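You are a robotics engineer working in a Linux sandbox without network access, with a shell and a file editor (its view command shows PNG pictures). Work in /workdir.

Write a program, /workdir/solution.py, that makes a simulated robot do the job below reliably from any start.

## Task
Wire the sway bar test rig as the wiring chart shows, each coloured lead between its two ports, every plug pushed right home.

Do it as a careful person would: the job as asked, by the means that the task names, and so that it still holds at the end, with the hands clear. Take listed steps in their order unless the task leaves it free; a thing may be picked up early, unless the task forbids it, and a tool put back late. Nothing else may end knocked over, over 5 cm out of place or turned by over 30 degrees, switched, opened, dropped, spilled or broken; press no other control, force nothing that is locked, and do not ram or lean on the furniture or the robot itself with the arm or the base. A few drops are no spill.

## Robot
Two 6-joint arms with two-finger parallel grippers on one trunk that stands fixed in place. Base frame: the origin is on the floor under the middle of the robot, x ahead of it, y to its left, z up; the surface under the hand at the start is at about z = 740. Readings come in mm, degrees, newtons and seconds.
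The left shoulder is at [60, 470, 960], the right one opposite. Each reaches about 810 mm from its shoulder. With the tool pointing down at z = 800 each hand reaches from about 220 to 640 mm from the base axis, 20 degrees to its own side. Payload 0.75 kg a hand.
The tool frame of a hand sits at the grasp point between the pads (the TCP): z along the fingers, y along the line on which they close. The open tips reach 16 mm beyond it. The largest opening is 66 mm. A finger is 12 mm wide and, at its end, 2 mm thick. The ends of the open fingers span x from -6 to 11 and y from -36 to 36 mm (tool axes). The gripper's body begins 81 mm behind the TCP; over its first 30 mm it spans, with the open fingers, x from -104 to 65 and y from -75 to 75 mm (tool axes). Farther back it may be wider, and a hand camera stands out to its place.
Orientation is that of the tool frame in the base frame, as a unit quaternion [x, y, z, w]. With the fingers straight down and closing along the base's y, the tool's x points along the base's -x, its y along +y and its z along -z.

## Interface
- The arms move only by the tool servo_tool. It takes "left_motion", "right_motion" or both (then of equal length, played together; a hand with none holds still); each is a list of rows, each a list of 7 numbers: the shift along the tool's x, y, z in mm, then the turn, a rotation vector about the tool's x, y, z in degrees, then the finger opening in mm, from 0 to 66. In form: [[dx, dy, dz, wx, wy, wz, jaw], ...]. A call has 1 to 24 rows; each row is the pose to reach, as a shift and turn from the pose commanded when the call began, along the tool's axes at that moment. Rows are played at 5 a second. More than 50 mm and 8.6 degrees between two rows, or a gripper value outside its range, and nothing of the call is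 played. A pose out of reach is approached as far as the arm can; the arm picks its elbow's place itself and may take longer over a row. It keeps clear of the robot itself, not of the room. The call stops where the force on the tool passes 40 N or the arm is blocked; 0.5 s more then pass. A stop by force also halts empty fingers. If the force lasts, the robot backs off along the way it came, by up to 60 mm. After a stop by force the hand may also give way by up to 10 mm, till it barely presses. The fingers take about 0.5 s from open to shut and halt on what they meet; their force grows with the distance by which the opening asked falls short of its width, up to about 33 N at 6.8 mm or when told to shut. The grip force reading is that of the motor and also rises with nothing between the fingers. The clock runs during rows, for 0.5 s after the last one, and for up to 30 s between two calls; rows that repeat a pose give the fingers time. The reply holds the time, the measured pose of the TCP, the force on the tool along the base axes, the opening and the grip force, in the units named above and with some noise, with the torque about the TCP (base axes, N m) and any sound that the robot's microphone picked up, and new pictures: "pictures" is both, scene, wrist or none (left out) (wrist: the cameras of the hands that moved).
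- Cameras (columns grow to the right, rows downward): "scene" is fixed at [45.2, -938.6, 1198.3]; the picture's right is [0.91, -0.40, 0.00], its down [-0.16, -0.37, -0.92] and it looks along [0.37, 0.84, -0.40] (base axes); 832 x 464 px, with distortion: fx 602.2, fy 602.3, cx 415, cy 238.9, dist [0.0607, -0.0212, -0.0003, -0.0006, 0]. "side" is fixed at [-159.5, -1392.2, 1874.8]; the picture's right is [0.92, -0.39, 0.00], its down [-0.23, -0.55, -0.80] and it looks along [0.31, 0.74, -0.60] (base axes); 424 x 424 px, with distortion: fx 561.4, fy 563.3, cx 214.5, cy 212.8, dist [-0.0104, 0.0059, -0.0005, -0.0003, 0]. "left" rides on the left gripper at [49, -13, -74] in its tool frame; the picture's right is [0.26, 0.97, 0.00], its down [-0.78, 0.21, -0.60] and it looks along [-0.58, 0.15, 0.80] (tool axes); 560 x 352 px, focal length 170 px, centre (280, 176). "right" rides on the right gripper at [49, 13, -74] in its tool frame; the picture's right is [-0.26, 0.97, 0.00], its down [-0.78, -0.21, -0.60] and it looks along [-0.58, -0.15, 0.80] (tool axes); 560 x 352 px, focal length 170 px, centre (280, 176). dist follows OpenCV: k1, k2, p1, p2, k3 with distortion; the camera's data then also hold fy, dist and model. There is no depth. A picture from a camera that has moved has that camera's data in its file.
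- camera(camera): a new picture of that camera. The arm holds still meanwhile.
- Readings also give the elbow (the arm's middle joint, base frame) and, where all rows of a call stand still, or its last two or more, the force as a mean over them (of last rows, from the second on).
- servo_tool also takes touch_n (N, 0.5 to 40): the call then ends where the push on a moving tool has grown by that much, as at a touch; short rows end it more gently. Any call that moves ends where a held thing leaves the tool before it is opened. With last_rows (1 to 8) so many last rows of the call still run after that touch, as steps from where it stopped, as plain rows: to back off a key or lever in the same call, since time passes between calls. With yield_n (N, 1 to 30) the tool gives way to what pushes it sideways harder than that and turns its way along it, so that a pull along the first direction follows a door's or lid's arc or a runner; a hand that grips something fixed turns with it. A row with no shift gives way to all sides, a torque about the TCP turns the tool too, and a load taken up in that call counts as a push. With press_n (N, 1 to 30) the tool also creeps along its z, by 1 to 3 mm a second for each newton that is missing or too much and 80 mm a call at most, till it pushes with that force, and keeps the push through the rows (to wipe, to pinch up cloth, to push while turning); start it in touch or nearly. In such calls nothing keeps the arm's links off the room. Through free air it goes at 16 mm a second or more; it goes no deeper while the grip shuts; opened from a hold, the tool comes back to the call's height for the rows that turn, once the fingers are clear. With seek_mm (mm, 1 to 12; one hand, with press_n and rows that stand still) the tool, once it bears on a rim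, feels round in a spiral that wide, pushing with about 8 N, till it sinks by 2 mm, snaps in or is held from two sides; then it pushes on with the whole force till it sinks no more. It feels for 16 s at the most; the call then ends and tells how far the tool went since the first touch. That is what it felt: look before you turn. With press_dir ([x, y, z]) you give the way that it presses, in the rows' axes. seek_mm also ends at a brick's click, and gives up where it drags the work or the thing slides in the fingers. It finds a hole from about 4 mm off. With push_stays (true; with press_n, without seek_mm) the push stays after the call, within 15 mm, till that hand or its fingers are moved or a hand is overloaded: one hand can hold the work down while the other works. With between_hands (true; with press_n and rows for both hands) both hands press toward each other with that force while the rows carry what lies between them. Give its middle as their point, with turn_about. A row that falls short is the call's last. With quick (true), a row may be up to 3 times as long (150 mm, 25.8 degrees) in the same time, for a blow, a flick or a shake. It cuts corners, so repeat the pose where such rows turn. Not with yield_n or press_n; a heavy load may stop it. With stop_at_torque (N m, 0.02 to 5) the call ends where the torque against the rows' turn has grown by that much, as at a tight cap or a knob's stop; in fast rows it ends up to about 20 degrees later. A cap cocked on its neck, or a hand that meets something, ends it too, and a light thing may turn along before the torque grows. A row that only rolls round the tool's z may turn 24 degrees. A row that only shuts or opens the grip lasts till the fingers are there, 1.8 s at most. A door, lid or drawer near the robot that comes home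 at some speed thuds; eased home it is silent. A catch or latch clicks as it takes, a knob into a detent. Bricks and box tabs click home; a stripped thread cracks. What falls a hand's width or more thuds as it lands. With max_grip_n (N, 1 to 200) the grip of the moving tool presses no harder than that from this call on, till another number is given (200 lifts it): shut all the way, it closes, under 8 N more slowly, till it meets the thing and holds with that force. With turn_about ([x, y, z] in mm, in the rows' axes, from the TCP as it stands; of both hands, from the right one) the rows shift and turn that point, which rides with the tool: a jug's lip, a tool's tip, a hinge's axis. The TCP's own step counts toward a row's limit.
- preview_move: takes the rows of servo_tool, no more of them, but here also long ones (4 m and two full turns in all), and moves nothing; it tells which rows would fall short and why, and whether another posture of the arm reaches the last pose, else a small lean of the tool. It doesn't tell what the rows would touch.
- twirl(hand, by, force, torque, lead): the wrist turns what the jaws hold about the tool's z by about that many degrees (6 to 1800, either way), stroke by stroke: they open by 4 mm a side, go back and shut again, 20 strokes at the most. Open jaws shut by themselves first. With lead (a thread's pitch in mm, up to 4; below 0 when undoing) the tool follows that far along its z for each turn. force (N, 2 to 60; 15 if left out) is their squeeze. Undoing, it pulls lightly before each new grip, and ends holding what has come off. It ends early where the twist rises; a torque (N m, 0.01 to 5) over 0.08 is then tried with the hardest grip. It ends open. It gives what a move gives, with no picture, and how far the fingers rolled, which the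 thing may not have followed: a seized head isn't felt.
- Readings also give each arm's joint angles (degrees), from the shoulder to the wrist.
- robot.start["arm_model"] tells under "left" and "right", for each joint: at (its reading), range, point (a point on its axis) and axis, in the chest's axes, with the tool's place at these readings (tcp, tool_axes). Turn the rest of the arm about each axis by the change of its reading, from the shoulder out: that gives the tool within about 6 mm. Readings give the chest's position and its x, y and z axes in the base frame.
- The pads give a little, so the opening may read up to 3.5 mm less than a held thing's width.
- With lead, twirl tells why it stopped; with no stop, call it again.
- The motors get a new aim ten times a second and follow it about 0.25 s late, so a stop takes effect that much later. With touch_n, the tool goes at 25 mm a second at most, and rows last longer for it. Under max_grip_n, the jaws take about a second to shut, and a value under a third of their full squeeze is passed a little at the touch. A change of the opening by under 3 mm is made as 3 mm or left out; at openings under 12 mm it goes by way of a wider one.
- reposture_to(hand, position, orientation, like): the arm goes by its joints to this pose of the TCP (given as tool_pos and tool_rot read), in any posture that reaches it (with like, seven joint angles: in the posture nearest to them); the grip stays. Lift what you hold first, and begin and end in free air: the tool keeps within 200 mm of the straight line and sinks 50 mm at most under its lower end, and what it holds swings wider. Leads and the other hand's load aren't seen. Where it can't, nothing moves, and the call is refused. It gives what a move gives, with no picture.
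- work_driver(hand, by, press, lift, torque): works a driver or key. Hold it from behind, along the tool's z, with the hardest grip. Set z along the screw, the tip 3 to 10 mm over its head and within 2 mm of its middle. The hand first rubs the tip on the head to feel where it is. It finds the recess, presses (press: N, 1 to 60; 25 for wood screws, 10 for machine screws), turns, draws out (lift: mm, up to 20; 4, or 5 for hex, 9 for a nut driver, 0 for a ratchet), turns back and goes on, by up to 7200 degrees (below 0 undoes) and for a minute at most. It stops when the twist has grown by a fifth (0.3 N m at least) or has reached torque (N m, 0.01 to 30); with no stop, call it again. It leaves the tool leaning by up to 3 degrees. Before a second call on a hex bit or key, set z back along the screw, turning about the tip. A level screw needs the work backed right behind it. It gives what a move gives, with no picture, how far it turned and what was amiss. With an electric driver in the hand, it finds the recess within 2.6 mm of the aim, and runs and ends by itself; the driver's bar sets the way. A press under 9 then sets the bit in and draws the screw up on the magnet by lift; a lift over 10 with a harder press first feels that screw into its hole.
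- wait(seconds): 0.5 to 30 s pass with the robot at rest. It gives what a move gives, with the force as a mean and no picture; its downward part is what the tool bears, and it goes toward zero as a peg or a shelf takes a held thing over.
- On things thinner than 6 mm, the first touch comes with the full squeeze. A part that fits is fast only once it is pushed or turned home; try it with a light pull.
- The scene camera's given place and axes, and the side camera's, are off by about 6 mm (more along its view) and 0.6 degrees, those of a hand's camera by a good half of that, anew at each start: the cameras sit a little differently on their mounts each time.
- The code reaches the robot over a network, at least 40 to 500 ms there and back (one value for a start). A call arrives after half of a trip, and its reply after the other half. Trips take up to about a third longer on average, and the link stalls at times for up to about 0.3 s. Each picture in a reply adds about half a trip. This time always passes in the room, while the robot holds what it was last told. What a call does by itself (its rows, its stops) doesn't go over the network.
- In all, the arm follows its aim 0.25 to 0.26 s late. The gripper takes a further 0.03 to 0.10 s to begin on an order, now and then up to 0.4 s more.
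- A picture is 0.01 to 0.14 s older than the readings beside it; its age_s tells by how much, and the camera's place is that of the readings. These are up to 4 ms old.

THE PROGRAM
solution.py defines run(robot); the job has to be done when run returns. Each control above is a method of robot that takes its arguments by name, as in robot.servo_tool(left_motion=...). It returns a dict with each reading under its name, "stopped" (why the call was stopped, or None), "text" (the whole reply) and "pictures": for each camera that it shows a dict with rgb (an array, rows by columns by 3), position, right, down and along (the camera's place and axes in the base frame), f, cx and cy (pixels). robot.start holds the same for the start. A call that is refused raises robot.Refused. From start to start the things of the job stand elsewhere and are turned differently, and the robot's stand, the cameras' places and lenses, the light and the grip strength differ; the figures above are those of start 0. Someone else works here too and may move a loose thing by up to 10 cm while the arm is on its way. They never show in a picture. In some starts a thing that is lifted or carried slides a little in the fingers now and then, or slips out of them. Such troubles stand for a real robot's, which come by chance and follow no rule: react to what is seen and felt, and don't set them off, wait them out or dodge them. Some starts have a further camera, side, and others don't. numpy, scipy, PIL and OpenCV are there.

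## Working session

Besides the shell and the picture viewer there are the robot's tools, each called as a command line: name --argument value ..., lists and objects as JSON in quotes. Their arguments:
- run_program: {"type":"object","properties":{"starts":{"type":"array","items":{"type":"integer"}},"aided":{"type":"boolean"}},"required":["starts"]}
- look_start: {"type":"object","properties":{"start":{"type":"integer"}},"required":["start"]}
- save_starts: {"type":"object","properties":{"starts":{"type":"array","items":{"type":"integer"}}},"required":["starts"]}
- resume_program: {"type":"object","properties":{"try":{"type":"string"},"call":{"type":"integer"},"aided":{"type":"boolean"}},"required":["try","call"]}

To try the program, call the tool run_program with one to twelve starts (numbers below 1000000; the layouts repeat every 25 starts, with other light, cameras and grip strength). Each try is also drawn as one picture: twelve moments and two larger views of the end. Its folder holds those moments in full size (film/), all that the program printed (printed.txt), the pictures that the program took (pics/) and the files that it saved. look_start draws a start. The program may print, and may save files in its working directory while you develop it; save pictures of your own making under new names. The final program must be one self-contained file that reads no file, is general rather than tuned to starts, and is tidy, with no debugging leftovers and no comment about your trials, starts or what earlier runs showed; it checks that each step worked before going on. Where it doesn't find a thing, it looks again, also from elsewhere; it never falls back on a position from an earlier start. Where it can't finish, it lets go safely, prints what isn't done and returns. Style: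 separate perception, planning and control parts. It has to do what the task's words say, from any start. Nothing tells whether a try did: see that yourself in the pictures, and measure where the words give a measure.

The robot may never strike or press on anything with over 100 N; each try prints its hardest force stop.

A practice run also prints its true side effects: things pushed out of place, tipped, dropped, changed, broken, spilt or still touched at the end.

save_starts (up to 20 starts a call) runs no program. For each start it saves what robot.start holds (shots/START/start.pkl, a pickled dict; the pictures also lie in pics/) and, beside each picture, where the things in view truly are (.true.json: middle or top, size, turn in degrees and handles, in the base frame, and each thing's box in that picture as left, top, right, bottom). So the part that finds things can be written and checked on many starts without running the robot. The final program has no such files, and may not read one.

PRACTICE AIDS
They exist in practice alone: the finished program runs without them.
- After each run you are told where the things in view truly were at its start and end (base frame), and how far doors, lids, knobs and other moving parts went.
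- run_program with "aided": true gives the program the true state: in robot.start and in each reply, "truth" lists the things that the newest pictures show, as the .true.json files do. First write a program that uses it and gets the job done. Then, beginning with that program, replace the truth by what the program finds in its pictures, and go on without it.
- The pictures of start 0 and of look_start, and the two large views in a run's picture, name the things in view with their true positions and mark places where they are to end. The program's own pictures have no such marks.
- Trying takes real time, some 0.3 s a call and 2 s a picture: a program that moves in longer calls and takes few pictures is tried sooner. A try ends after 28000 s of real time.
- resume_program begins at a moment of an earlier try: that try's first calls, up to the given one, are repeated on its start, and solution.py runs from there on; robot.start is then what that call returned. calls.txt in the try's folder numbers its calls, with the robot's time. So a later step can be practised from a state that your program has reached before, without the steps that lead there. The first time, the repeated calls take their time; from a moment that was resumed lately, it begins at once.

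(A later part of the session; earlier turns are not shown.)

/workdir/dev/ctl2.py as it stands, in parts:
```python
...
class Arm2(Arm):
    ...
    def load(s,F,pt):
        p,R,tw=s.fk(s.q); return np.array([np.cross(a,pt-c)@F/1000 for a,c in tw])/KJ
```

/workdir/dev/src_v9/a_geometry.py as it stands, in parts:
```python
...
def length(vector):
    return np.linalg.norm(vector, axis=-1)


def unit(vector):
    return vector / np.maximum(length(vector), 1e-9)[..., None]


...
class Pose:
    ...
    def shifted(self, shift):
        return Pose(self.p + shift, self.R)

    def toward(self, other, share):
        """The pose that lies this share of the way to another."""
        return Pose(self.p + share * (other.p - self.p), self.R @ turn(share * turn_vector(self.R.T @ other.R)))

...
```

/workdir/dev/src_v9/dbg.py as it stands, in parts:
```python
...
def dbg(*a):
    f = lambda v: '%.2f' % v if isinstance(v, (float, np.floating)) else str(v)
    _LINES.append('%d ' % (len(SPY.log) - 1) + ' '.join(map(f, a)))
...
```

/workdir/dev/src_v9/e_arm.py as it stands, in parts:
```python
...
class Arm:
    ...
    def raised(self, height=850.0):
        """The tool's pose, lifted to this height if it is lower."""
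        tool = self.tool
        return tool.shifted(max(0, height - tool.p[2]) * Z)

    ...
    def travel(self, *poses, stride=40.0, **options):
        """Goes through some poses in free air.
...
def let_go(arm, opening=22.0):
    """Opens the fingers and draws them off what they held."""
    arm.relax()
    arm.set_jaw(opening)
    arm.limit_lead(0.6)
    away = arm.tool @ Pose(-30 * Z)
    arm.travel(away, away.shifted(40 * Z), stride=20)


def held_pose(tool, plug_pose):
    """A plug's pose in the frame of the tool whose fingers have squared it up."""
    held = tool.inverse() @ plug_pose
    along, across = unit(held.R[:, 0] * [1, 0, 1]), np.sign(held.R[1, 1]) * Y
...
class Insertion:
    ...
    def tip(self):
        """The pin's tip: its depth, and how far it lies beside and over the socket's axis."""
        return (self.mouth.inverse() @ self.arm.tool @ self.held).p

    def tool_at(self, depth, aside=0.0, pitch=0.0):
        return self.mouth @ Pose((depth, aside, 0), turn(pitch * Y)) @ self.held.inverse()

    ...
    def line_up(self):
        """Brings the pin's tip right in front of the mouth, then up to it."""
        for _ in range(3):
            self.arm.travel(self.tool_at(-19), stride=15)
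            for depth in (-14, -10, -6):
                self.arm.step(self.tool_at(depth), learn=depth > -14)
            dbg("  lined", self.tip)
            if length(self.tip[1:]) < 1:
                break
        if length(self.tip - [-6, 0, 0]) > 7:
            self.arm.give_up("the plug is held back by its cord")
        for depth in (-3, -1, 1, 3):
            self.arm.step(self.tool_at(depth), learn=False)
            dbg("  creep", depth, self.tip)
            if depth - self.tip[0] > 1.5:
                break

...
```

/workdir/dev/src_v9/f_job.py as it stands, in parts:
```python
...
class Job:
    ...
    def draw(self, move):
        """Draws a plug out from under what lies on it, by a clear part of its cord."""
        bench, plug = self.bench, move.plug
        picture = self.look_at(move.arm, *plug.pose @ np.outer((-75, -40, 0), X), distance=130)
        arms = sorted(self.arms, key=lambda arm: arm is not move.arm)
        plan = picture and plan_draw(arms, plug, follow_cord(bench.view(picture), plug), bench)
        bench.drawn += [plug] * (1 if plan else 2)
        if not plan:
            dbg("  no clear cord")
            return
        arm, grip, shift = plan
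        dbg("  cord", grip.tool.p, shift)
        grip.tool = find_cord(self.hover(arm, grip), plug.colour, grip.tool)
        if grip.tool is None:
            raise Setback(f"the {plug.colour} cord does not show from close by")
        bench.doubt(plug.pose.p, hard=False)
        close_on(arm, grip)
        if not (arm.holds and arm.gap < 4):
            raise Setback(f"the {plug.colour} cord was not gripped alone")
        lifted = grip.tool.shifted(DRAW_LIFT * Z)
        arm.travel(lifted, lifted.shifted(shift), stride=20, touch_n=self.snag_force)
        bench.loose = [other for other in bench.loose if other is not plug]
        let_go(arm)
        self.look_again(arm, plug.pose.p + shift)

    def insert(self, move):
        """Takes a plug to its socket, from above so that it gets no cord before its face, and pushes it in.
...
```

View /workdir/pics/b.png

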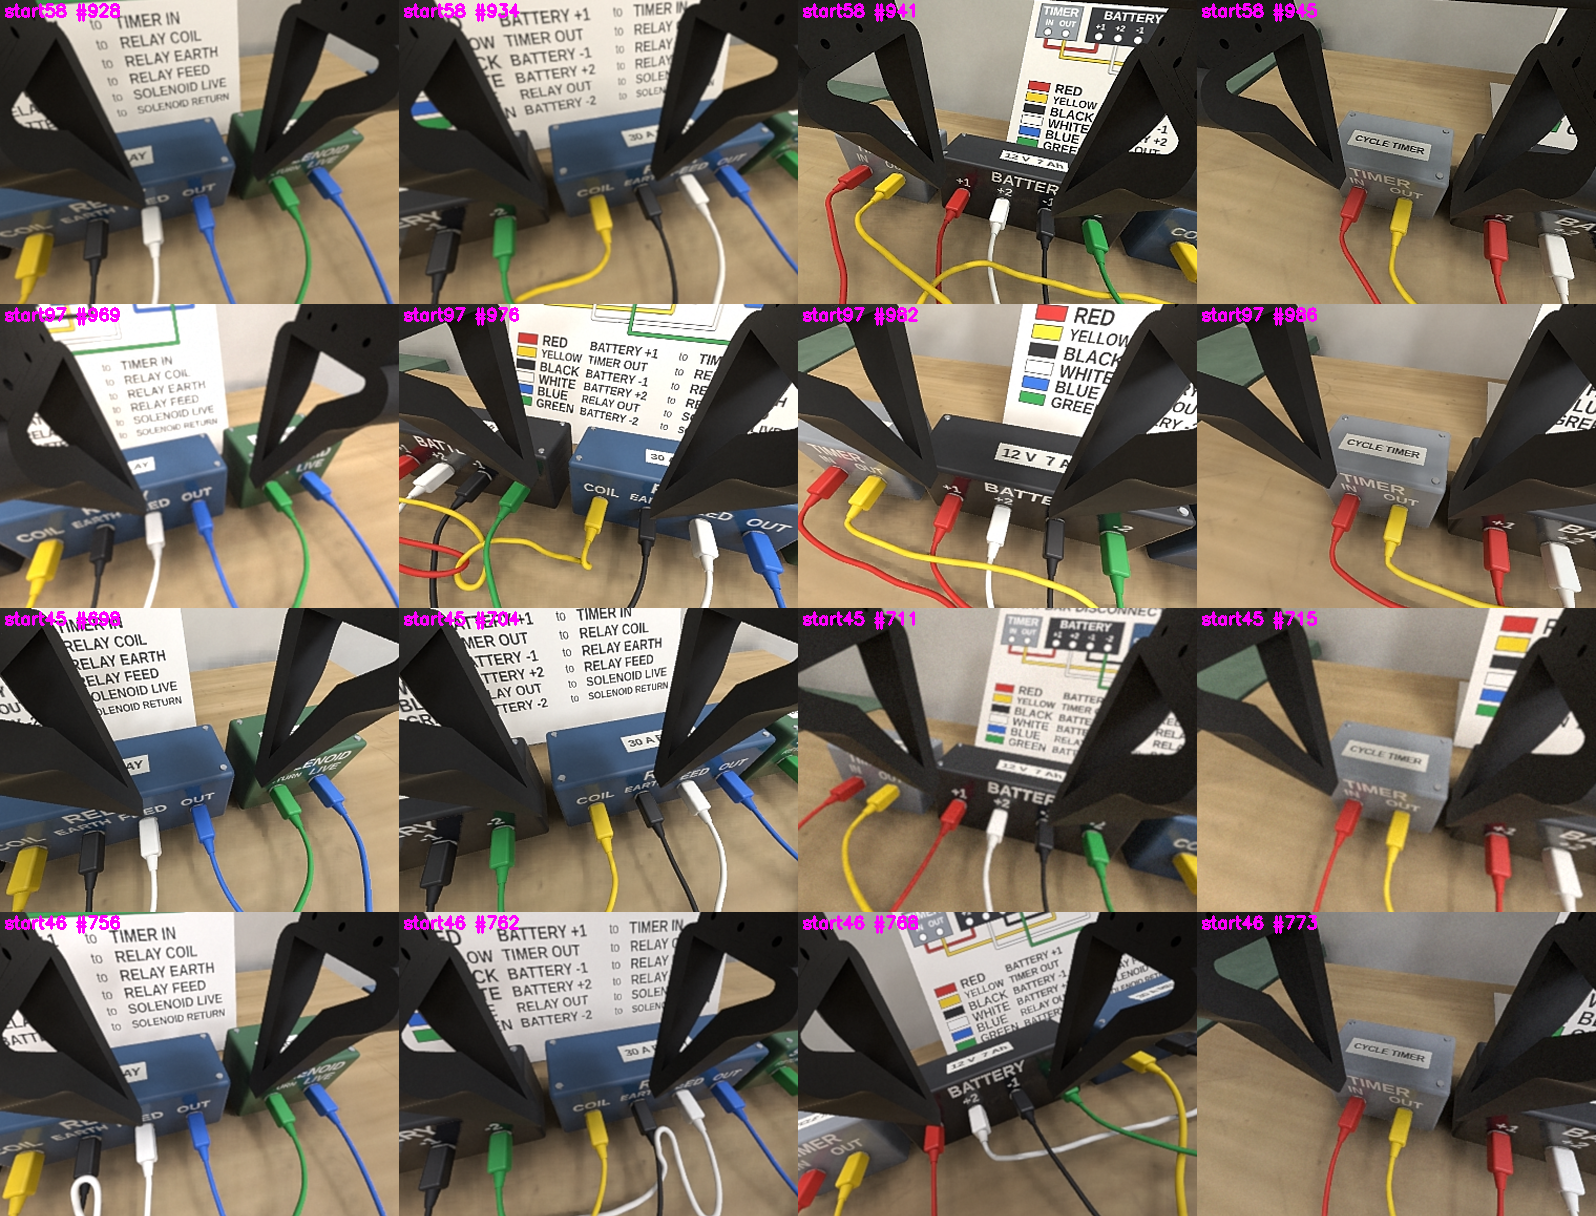

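View /workdir/pics/a.png

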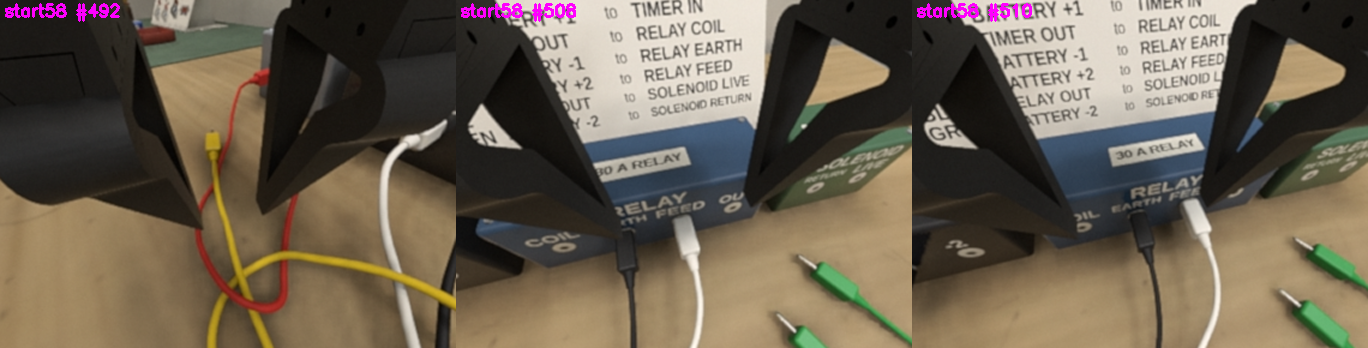

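```bash
cd /workdir; python3 - <<'P'
import pickle,glob,numpy as np
# empty-handed free-air calls whose end force is large: how high does plain friction read?
rows=[]
for d in sorted(glob.glob('runs/03[45]_start*')):
    log=pickle.load(open(d+'/log.pkl','rb')); big=[]
    for i,(n,kw,r) in enumerate(log[1:],1):
        if n!='servo_tool': continue
        s='left' if 'left_motion' in kw else 'right'
        if kw[s+'_motion'][-1][6]>0 and r[s+'_tool_pos'][2]>815:
            f=np.linalg.norm(r[s+'_ft_force']); rows.append(f)
            if f>17: big.append('%d%s:%.0f'%(i,s[0],f))
    print(d[5:],' '.join(big)[:200])
print(np.percentile(rows,[50,90,99,99.9]).round(1),len(rows))
P
```

```text
034_start17 
034_start22 
034_start37 
034_start38 
034_start39 
034_start40 424l:22
034_start41 
034_start42 
034_start43 
034_start44 
034_start47 
034_start72 
035_start45 
035_start46 
035_start48 
035_start58 501r:35 503r:39
035_start60 
035_start62 
035_start63 
035_start65 
035_start66 
035_start69 
035_start70 
035_start97 
[ 5.   8.2 10.  12.3] 6138
```

```bash
cd /workdir; python3 - <<'P'
import pickle,numpy as np
np.set_printoptions(suppress=True,precision=1,linewidth=200)
for run,s,lo,hi in (('034_start44','left',314,331),('034_start40','left',370,380),('034_start40','left',419,429),('034_start40','left',444,452)):
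    log=pickle.load(open('runs/%s/log.pkl'%run,'rb')); print(run)
    for i in range(lo,hi):
        n,kw,r=log[i]; print(' ',i,n[:5],np.array(r[s+'_tool_pos']),np.array(r[s+'_ft_force']),r[s+'_finger_gap'],(r['stopped'] or '')[:20])
P
```

```text
034_start44
  314 servo [367.7 123.4 757.7] [-1.5  3.2  5.8] 12.9 
  315 servo [375.3   7.2 773.6] [8.1 9.2 2. ] 12.9 
  316 servo [375.8   7.1 773.8] [ 9.2  8.1 -2. ] 12.9 
  317 servo [375.9   6.8 774.4] [ 8.8  9.3 -3.1] 12.9 
  318 servo [378.    5.1 765.6] [ 6.2 17.6  4. ] 12.9 
  319 servo [379.1   4.6 762.6] [10.8 12.6  4.6] 12.9 
  320 servo [379.4   4.4 762.1] [ 9.  15.1  7.3] 12.9 
  321 servo [383.3   6.3 762. ] [ 2.3 -0.7 -0.4] 12.9 
  322 servo [387.1   9.  762.1] [ 6.1 -2.1 -2.9] 25.4 
  323 servo [382.5  16.9 831.3] [ 1.8  0.3 -2.7] 25.7 
  324 servo [398.3  17.2 853.7] [-1.4 15.7 -2.8] 64.4 
  325 repos [399.1  21.5 847. ] [ 1.8 -1.   1.1] 65.3 
  326 servo [397.6  15.4 851.7] [ 3.  11.5 -3.3] 64.4 
  327 servo [397.8  15.3 851.9] [ 3.7 12.3 -3.8] 64.4 
  328 servo [404.3  20.1 845.4] [ 4.1 -5.7 -1.6] 65.7 
  329 servo [403.8  19.8 845.6] [ 3.5 -5.1 -0.7] 65.7 
  330 servo [343.1 -84.9 864.1] [-3.3  7.   0.9] 65.7 
034_start40
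  370 servo [384.2 111.8 757.3] [ 0.  -0.4  7.9] 20.3 
  371 servo [384.5 114.  757. ] [-2.8  2.2  9.4] 2.6 
  372 servo [321.1 108.5 786.1] [ 0.7  1.9 -1. ] 2.6 stopped in row 12 (l
  373 servo [321.4 108.  786.3] [ 2.4 -1.1 -0.1] 2.6 
  374 servo [321.8 107.6 786.4] [ 3.  -1.2 -0.3] 20.3 
  375 servo [327.2 114.8 855.7] [ 8.3  0.2 -6.6] 21.1 
  376 repos [328.6 116.8 853.2] [ 1.4 -0.4  1.2] 21.6 
  377 servo [326.6 116.1 853.1] [ 6.7 -0.2 -3.6] 21.3 
  378 servo [519.  208.3 846.7] [-6.3  2.9  0.5] 66.0 
  379 servo [519.  208.2 846.8] [-5.   3.7  0.4] 66.0 
034_start40
  419 servo [360.9 139.9 757.1] [-4.   4.2  5.6] 20.0 
  420 servo [360.7 139.  757.5] [-5.5  4.9  5.8] 2.3 
  421 servo [317.8 177.9 787.9] [0.5 3.  1.1] 2.3 stopped in row 8 (le
  422 servo [318.3 177.9 788.3] [ 1.4  1.4 -2. ] 2.3 
  423 servo [319.8 177.2 789.3] [ 2.  -0.9 -0.9] 12.7 
  424 servo [329.7 182.7 862.8] [ 17.7  -5.7 -11. ] 12.7 
  425 repos [330.2 183.2 861.3] [-0.1 -0.8  1.3] 22.4 
  426 servo [313.3 180.7 858. ] [ 3.1 -2.5 -1.7] 22.4 
  427 servo [516.9 203.9 853.8] [-5.6  3.9  0. ] 66.0 
  428 servo [517.  203.8 853.9] [-5.4  3.3  0.3] 66.0 
034_start40
  444 servo [363.4 155.6 757.5] [-3.6  4.3  5.5] 20.0 
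  445 servo [361.3 153.8 757.4] [-5.6  4.4  8.3] 3.1 
  446 servo [336.1 232.6 790.9] [1.8 0.1 0.3] 2.9 stopped in row 9 (le
  447 servo [336.5 231.3 791.9] [ 0.  -0.8 -1.8] 3.1 
  448 servo [338.8 229.5 793.7] [ 5.  -1.6 -1. ] 19.5 
  449 servo [335.3 232.1 868. ] [ 0.9 -1.8 -2.3] 22.1 
  450 servo [518.7 199.7 854.8] [-6.1  3.2 -0.1] 66.0 
  451 servo [518.6 199.3 855. ] [-3.   1.1  1.5] 66.0 
```

```bash
cd /workdir; sed -n '/^309 /,/^366 /p' runs/035_start46/dbg.txt | cut -c1-130 | grep -v "seated"; sed -n '/^389 /,/^430 /p' runs/035_start97/dbg.txt | cut -c1-130 | grep -v "seated";  sed -n '/^463 /,/^480 /p' runs/035_start97/dbg.txt | cut -c1-130 | grep -v "seated"
```

```text
309 MOVE right black [ 386.4 -136.5] 7 None 1.90
311   plug [ 385.3 -135.6  746. ] -47.51 moved [-1.4 -0.2] 0.90 grip [2.  1.4] 26 1.18 
315   down err [ 0.5  0.2 -0.5] 0.27
316   gap 14.80
317   touch 0 0
321   lined [-6.5  1.7  0.3]
325   lined [-6.8  0.7 -0.3]
326   creep -3 [-4.   0.6 -0.1]
327   creep -1 [-1.6  0.5 -0.4]
328   creep 1 [-0.   1.1 -0.7]
329   creep 3 [ 0.2  2.9 -2. ]
330   push 5 [-0.1 -0.1 -5.6] 
331   push 8 [ 0.1 -1.  -7.6] 
332   touch 0 3
336   lined [-5.3 -0.1  0.3]
337   creep -3 [-3.   0.3 -0.5]
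338   creep -1 [-0.5  1.2  0. ]
339   creep 1 [ 0.4  0.9 -0.4]
340   creep 3 [ 0.6  0.7 -0.9]
341   push 5 [ 3.8 -1.  -3.4] 
342   push 8 [ 4.9 -0.3 -5.3] 
343   push 10 [ 5.2 -0.9 -5. ] 
344   touch 0 -3
345 STOP stopped in row 3 (right hand): the force on the tool passed its limit at 40 N (the readings are from after the stop); the
345   TROUBLE the arm was stopped on its way [-0.2 -0.3  3.7]
345 SETBACK the arm was stopped on its way
346 SNAG [ 511.6 -186.9  784. ] 20
347 STOP stopped in row 4 (right hand): the force on the tool passed its limit at 40 N (the readings are from after the stop); the
352   RESET [-3.1 -0.5 -7.3]
354 STICKS 7 9.35
354   PULL [ 496.9 -179.9  793.1]
354   PULL [ 511.6 -186.8  784.1]
358   RING SHOWS 7
359   off r [ -6.1   0.3 -13.3]
361   RESET [ -1.5  -5.3 -17.2]
363   off r [ -2.4  -4.8 -16.7]
365   RESET [ -4.5  -2.5 -17.4]
389 MOVE left black [385.7  67.7] 7 None 3.42
391   plug [385.7  67.7 747.9] -5.18 moved [0. 0.] 0.86 grip [-4.   5.4] 20 1.75 
395   down err [0.3 2.8 1.6] -1.61
396   gap 12.90
397   touch 0 0
401   lined [-7.4  1.4 -2. ]
405   lined [-7.4 -1.2  0.1]
409   lined [-6.7  1.1 -1.5]
410   creep -3 [-6.8 -1.4 -2.1]
411   push 5 [-4.5  0.9 -9.2] 
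412   push 8 [-1.7  1.5 -4.9] 
413   push 10 [ 2.7  1.1 -3.6] 
414   touch 0 3
415 STOP stopped in row 3 (left hand): the force on the tool passed its limit at 41 N (the readings are from after the stop); the 
415   TROUBLE the arm was stopped on its way [-2.8  0.7 -3. ]
415 SETBACK the arm was stopped on its way
416 SNAG [499.7  23.4 788.1] 20
417 STOP stopped in row 4 (left hand): the held thing left the tool; the commanded pose is now the measured one []
422   RESET [-0.7  1.6 -7. ]
424   PULL [446.   25.8 809.5]
424   PULL [499.6  23.7 788. ]
463   RING SHOWS 7
463 PRESS 7 Seat(snapped=False, home=False, seen=True, depth=None)
468   down err [1.8 2.2 2.3] -3.09
469   gap 12.90
470   push 10 [13.3  0.5  0.3] 
471   push 12 [14.5  0.5 -0. ] 
472   push 14 [16.2  0.4 -0.7] 
473   push 14 [20.9  0.2 -2.7] 
474   push 16 [22.4  0.4 -3.6] 
478 STOP stopped in row 5 (left hand): the force on the tool passed its limit at 42 N (the readings are from after the stop); the 
478 SETBACK the arm was stopped on its way
483   RESET [-1.9  2.6 -6.6]
483   PULL [501.4  27.9 774.8]
491 PRESS 7 Seat(snapped=False, home=False, seen=True, depth=None)
496   down err [1.7 0.7 0.2] -0.82
497   gap 12.90
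498   push 10 [12.5  0.5 -0.6] 
499   push 12 [13.3  0.4 -1.3] 
500   push 14 [14.3  0.7 -1.4] 
501   push 14 [17.1  0.5 -2. ] 
502   push 16 [19.3  0.6 -2.6] 
503   push 18 [23.7  0.4 -3.5] SNAP
504   push 20 [25.   0.6 -3.9] SNAP
512 MOVE left yellow [400.5 452.4] None DRAW 5.82
514   cord [360.1 357.5 756.5] [ -20.3 -125.4   -0. ]
516   cord aside 2.00 0.98
520   down err [ 0.6  0.1 -1.6] 1.45
521   gap 1.70
535 MOVE left yellow [375.2 403.5] 1 None 0.88
537 SETBACK the yellow plug does not show from close by
542 MOVE left yellow [375.8 404.1] 1 None 2.53
544   plug [376.1 404.6 747.9] 66.00 moved [ 0.6 -0.1] 0.78 grip [-10.    1.4] 26 1.18 
548   down err [-0.5  0.3 -0.4] 0.55
549   gap 12.90
550   touch 0 0
554   lined [-5.8  2.1 -0.3]
558   lined [-6.7 -1.2 -1. ]
562   lined [-6.2  0.1  0.4]
563   creep -3 [-2.8  0.2  0.4]
564   creep -1 [0.8 0.9 0.3]
565   creep 1 [ 2.4  1.1 -0. ]
566   creep 3 [ 2.5  0.9 -0.1]
567   push 5 [5.4 1.1 0.2] 
568   push 8 [10.3  0.7  0.5] 
569   push 10 [14.4  0.8  0.3] SNAP
570   push 12 [15.1  0.9 -0.9] SNAP
582 MOVE left yellow [443.7 413.3] None DRAW 4.11
584   cord [401.7 325.2 756.5] [-68.9 -99.5  -0. ]
586   cord aside 2.00 0.98
590   down err [-1.2  1.2 -1.3] 1.49
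591   gap 1.70
603 MOVE left yellow [370.  350.6] 6 None 0.46
606   plug [370.3 352.3 747.9] 98.36 moved [ 1.5 -0.6] 0.82 grip [5.  1.4] 26 0.50 
610   down err [ 0.7 -2.  -1. ] 0.69
611   gap 12.90
613   off l [ 20.4  47.  -13.6]
613   touch 0 0
614   off l [20.7 47.  -9.1]
615 STOP stopped in row 1 (left hand): the force on the tool passed its limit at 40 N (the readings are from after the stop); the 
615   TROUBLE the arm met something [  1.2  55.4 -12.7]
615 SETBACK the arm met something
616 SNAG [510.6 119.7 776.2] 20
624   RESET [ 0.1 -0.2  0.9]
627   PULL [510.4 118.4 775.6]
627   PULL [511.2 112.6 778.1]
627   PULL [510.9 112.6 797.6]
639 MOVE left yellow [375.4 320.4] 6 None 0.37
641   plug [377.7 321.6 747.9] 50.56 moved [ 2.4 -1. ] 0.88 grip [-4.   1.4] 26 0.03 
645   down err [-1.3  0.4 -0.1] 0.58
646   gap 18.20
647   touch 0 0
651   lined [-3.5  1.5 -0.2]
655   lined [-5.5  1.9 -0. ]
659   lined [-7.7  0.1 -0.4]
660   creep -3 [-3.2 -0.4 -0.9]
661   creep -1 [-1.9  0.1 -1.5]
662   creep 1 [ 0.5 -0.7 -0.9]
663   creep 3 [ 3.2 -2.  -0.1]
664   push 5 [10.4 -0.7 -1.5] 
665   push 10 [15.   0.6 -3.5] 
666   push 12 [16.3  0.7 -4. ] 
667   push 14 [17.6  0.7 -4.4] 
668   push 14 [23.3  0.4 -6.1] 
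669   TROUBLE the plug did not go in [23.5 -0.4 -6.2]
670   push -6 [23.2 -0.7 -6.2] 
676 PRESS 6 Seat(snapped=False, home=False, seen=True, depth=10.12653260362054)
681   down err [1.7 0.3 1.4] -1.86
682   gap 12.90
683   push 10 [11.2  0.5 -1.2] 
684   push 12 [12.8  0.5 -1.6] SNAP
685   push 14 [14.5  0.7 -1.8] SNAP
694 MOVE right blue [ 396.9 -160.6] None LAYOUT right 0.15
698   plug [ 396.8 -160.5  747.9] -18.90 moved [-0.2  0. ] 0.95 grip [-4.   1.4] 26 0.14 
702   down err [-0.7  0.9 -0.4] 0.58
703   gap 12.90
703   spot [ 346.6 -110.6  748.9] 0.00
714 MOVE right green [470.6 -78.1] 10 None 0.90
716   plug [469.1 -79.3 747.9] 35.67 moved [-1.9 -0.1] 0.95 grip [-4.   1.4] 26 0.00 
720   down err [-1.   0.1 -0.4] 0.74
721   gap 12.90
722   touch 0 0
726   lined [-5.2  0.6  1.9]
730   lined [-7.6  1.6 -1.1]
734   lined [-7.6  0.3 -0.8]
735   creep -3 [-2.6  0.4  0.5]
736   creep -1 [0.1 0.1 1. ]
737   creep 1 [0.7 0.4 0.3]
738   creep 3 [0.6 0.4 0.2]
739   push 5 [ 7.2 -0.2  1. ] 
740   push 8 [12.5 -0.1  1.2] 
741   push 10 [15.7 -0.   0.7] SNAP
742   push 12 [16.1  0.2 -0.2] SNAP
751 MOVE left green [354.4 -28.2] 5 None 0.02
753   plug [354.7 -28.  747.9] 36.55 moved [ 0.5 -0. ] 0.96 grip [-4.   0.3] 26 0.00 
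758   down err [-0.8 -1.3 -0.7] 0.84
759   gap 12.90
760   touch 0 0
764   lined [-5.2  0.6  0.5]
765   creep -3 [-3.1  0.1  0.1]
766   creep -1 [-0.8 -0.1  0.2]
767   creep 1 [ 0.2  0.2 -0.8]
768   creep 3 [ 2.1 -1.1 -0.7]
769   push 5 [ 8.3  0.2 -0.2] 
770   push 10 [12.2  0.3 -0.5] 
771   push 12 [16.6  0.4 -0.5] SNAP
772   push 14 [18.   0.5 -1.4] SNAP
783 MOVE right blue [ 371.7 -222.6] 11 None 0.97
785   plug [ 371.2 -222.1  747.9] -11.04 moved [-0.5  0.3] 0.95 grip [-4.   1.4] 26 0.04 
790   down err [ 0.5  0.  -0.3] 0.08
791   gap 12.90
792   touch 0 0
796   lined [-7.  -2.5 -1.2]
800   lined [-5.5  0.1  0.1]
801   creep -3 [-2.2  2.2  0. ]
802   creep -1 [-1.9  1.6 -0.4]
803   creep 1 [-1.7  1.4 -0.6]
804   push 5 [4.9 0.2 0.3] 
805   push 8 [9.3 0.3 0.8] 
806   push 10 [13.   0.   0.6] SNAP
807   push 12 [14.8  0.  -0.4] SNAP
815 MOVE right blue [394.5 -26.7] None DRAW 4.03
817   cord [356.6 -48.3 756.5] [-53.8 -39.9  -0. ]
819   cord aside 0.00 0.94
823   down err [-0.9 -0.1 -1.3] 1.41
824   gap 2.30
848 MOVE right blue [340.  -44.4] 9 None 0.21
850   plug [339.3 -46.  747.9] 74.05 moved [-1.7  0.2] 0.96 grip [-4.   1.4] 26 0.05 
855   down err [-0.7 -1.5 -0.2] 0.43
856   gap 12.90
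857   touch 0 0
861   lined [-6.7 -1.6 -0.4]
865   lined [-6.   0.1 -0.2]
866   creep -3 [-3.   0.2  0.1]
867   creep -1 [-0.7  0.7 -0.3]
868   creep 1 [ 0.6  0.8 -0.6]
869   creep 3 [ 0.8  1.  -0.8]
870   push 5 [ 4.8  0.1 -0.8] 
871   push 8 [9.4 0.1 0.9] 
872   push 10 [15.   0.2  1.8] SNAP
873   push 12 [15.9  0.4  0.5] SNAP
879 PRESS 1 Seat(snapped=True, home=False, seen=True, depth=18.8224963040386)
885   down err [ 0.2 -2.6 -0.4] 0.34
886   gap 12.90
887   push 10 [14.7  0.6 -0.2] 
888   push 12 [16.1  0.8 -1.3] 
889   push 14 [18.5  0.6 -2.4] 
890   push 14 [22.8  0.4 -3.6] 
896 PRESS 3 Seat(snapped=True, home=False, seen=True, depth=14.558995792191183)
902   down err [ 0.3 -1.3  1.4] -1.43
903   gap 12.90
904   push 10 [14.5  0.6  0.1] 
905   push 12 [16.2  0.8 -0.8] 
906   push 14 [19.8  0.6 -2.6] 
907   push 14 [25.3  0.5 -4.4] 
913 PRESS 4 Seat(snapped=True, home=False, seen=True, depth=17.37492084388583)
918   down err [3.2 0.2 2.1] -3.11
919   gap 12.90
920   push 10 [14.9  0.6 -0.1] 
921   push 12 [16.3  0.7 -0.9] 
922   push 14 [18.1  0.5 -1.9] 
923   push 14 [24.1  0.1 -4. ] 
929 PRESS 7 Seat(snapped=True, home=False, seen=True, depth=None)
934   down err [-1.1  0.4  2.1] -1.64
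935   gap 12.90
936   push 10 [11.7  0.2 -0.2] 
937   push 12 [12.3  0.2 -0.8] 
938   push 14 [12.9  0.4 -1.2] 
939   push 14 [19.5  0.4 -4. ] 
945 PRESS 8 Seat(snapped=True, home=False, seen=True, depth=None)
952   down err [-3.3  2.3 -2. ] 3.28
953   gap 12.90
954   push 10 [11.9  0.4  0.1] 
955   push 12 [12.4  0.6 -0.4] 
956   push 14 [12.9  0.6 -0.5] 
957   push 14 [13.9  0.7 -0.4] 
```

```bash
cd /workdir; python3 - <<'P'
def sub(f,a,b):
    s=open(f).read(); assert s.count(a)==1,(f,a,s.count(a)); open(f,'w').write(s.replace(a,b))
e='src/e_arm.py'
sub(e,'''    """Opens the fingers and draws them off what they held."""''','''    """Opens the fingers and draws them off what they held. A cord that then pulls on them gets slack to drop off."""''')
sub(e,'''    arm.travel(away, away.shifted(40 * Z), stride=20)
''','''    arm.travel(away, away.shifted(40 * Z), stride=20)
    for _ in range(2):
        if length(arm.force[:2]) > 15:
            dbg("  HOOKED", arm.force)
            arm.travel(arm.raised().shifted(30 * unit(arm.force * [1, 1, 0])), stride=20)
''')
sub(e,'''            self.arm.travel(self.tool_at(-19), stride=15)
''','''            self.arm.travel(self.tool_at(-19), stride=15)
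            if length(self.tip[1:]) > 25:
                break
''')
f='src/f_job.py'
sub(f,'''        arm.travel(lifted, lifted.shifted(shift), stride=20, touch_n=self.snag_force)
''','''        try:
            arm.travel(lifted, lifted.shifted(shift), stride=20, touch_n=self.snag_force)
        except Setback:
            arm.travel(lifted.toward(arm.tool, 0.5), stride=20)  # what has snagged is let go slack
            raise
''')
P
./build.sh
```

```text
(no output)
```

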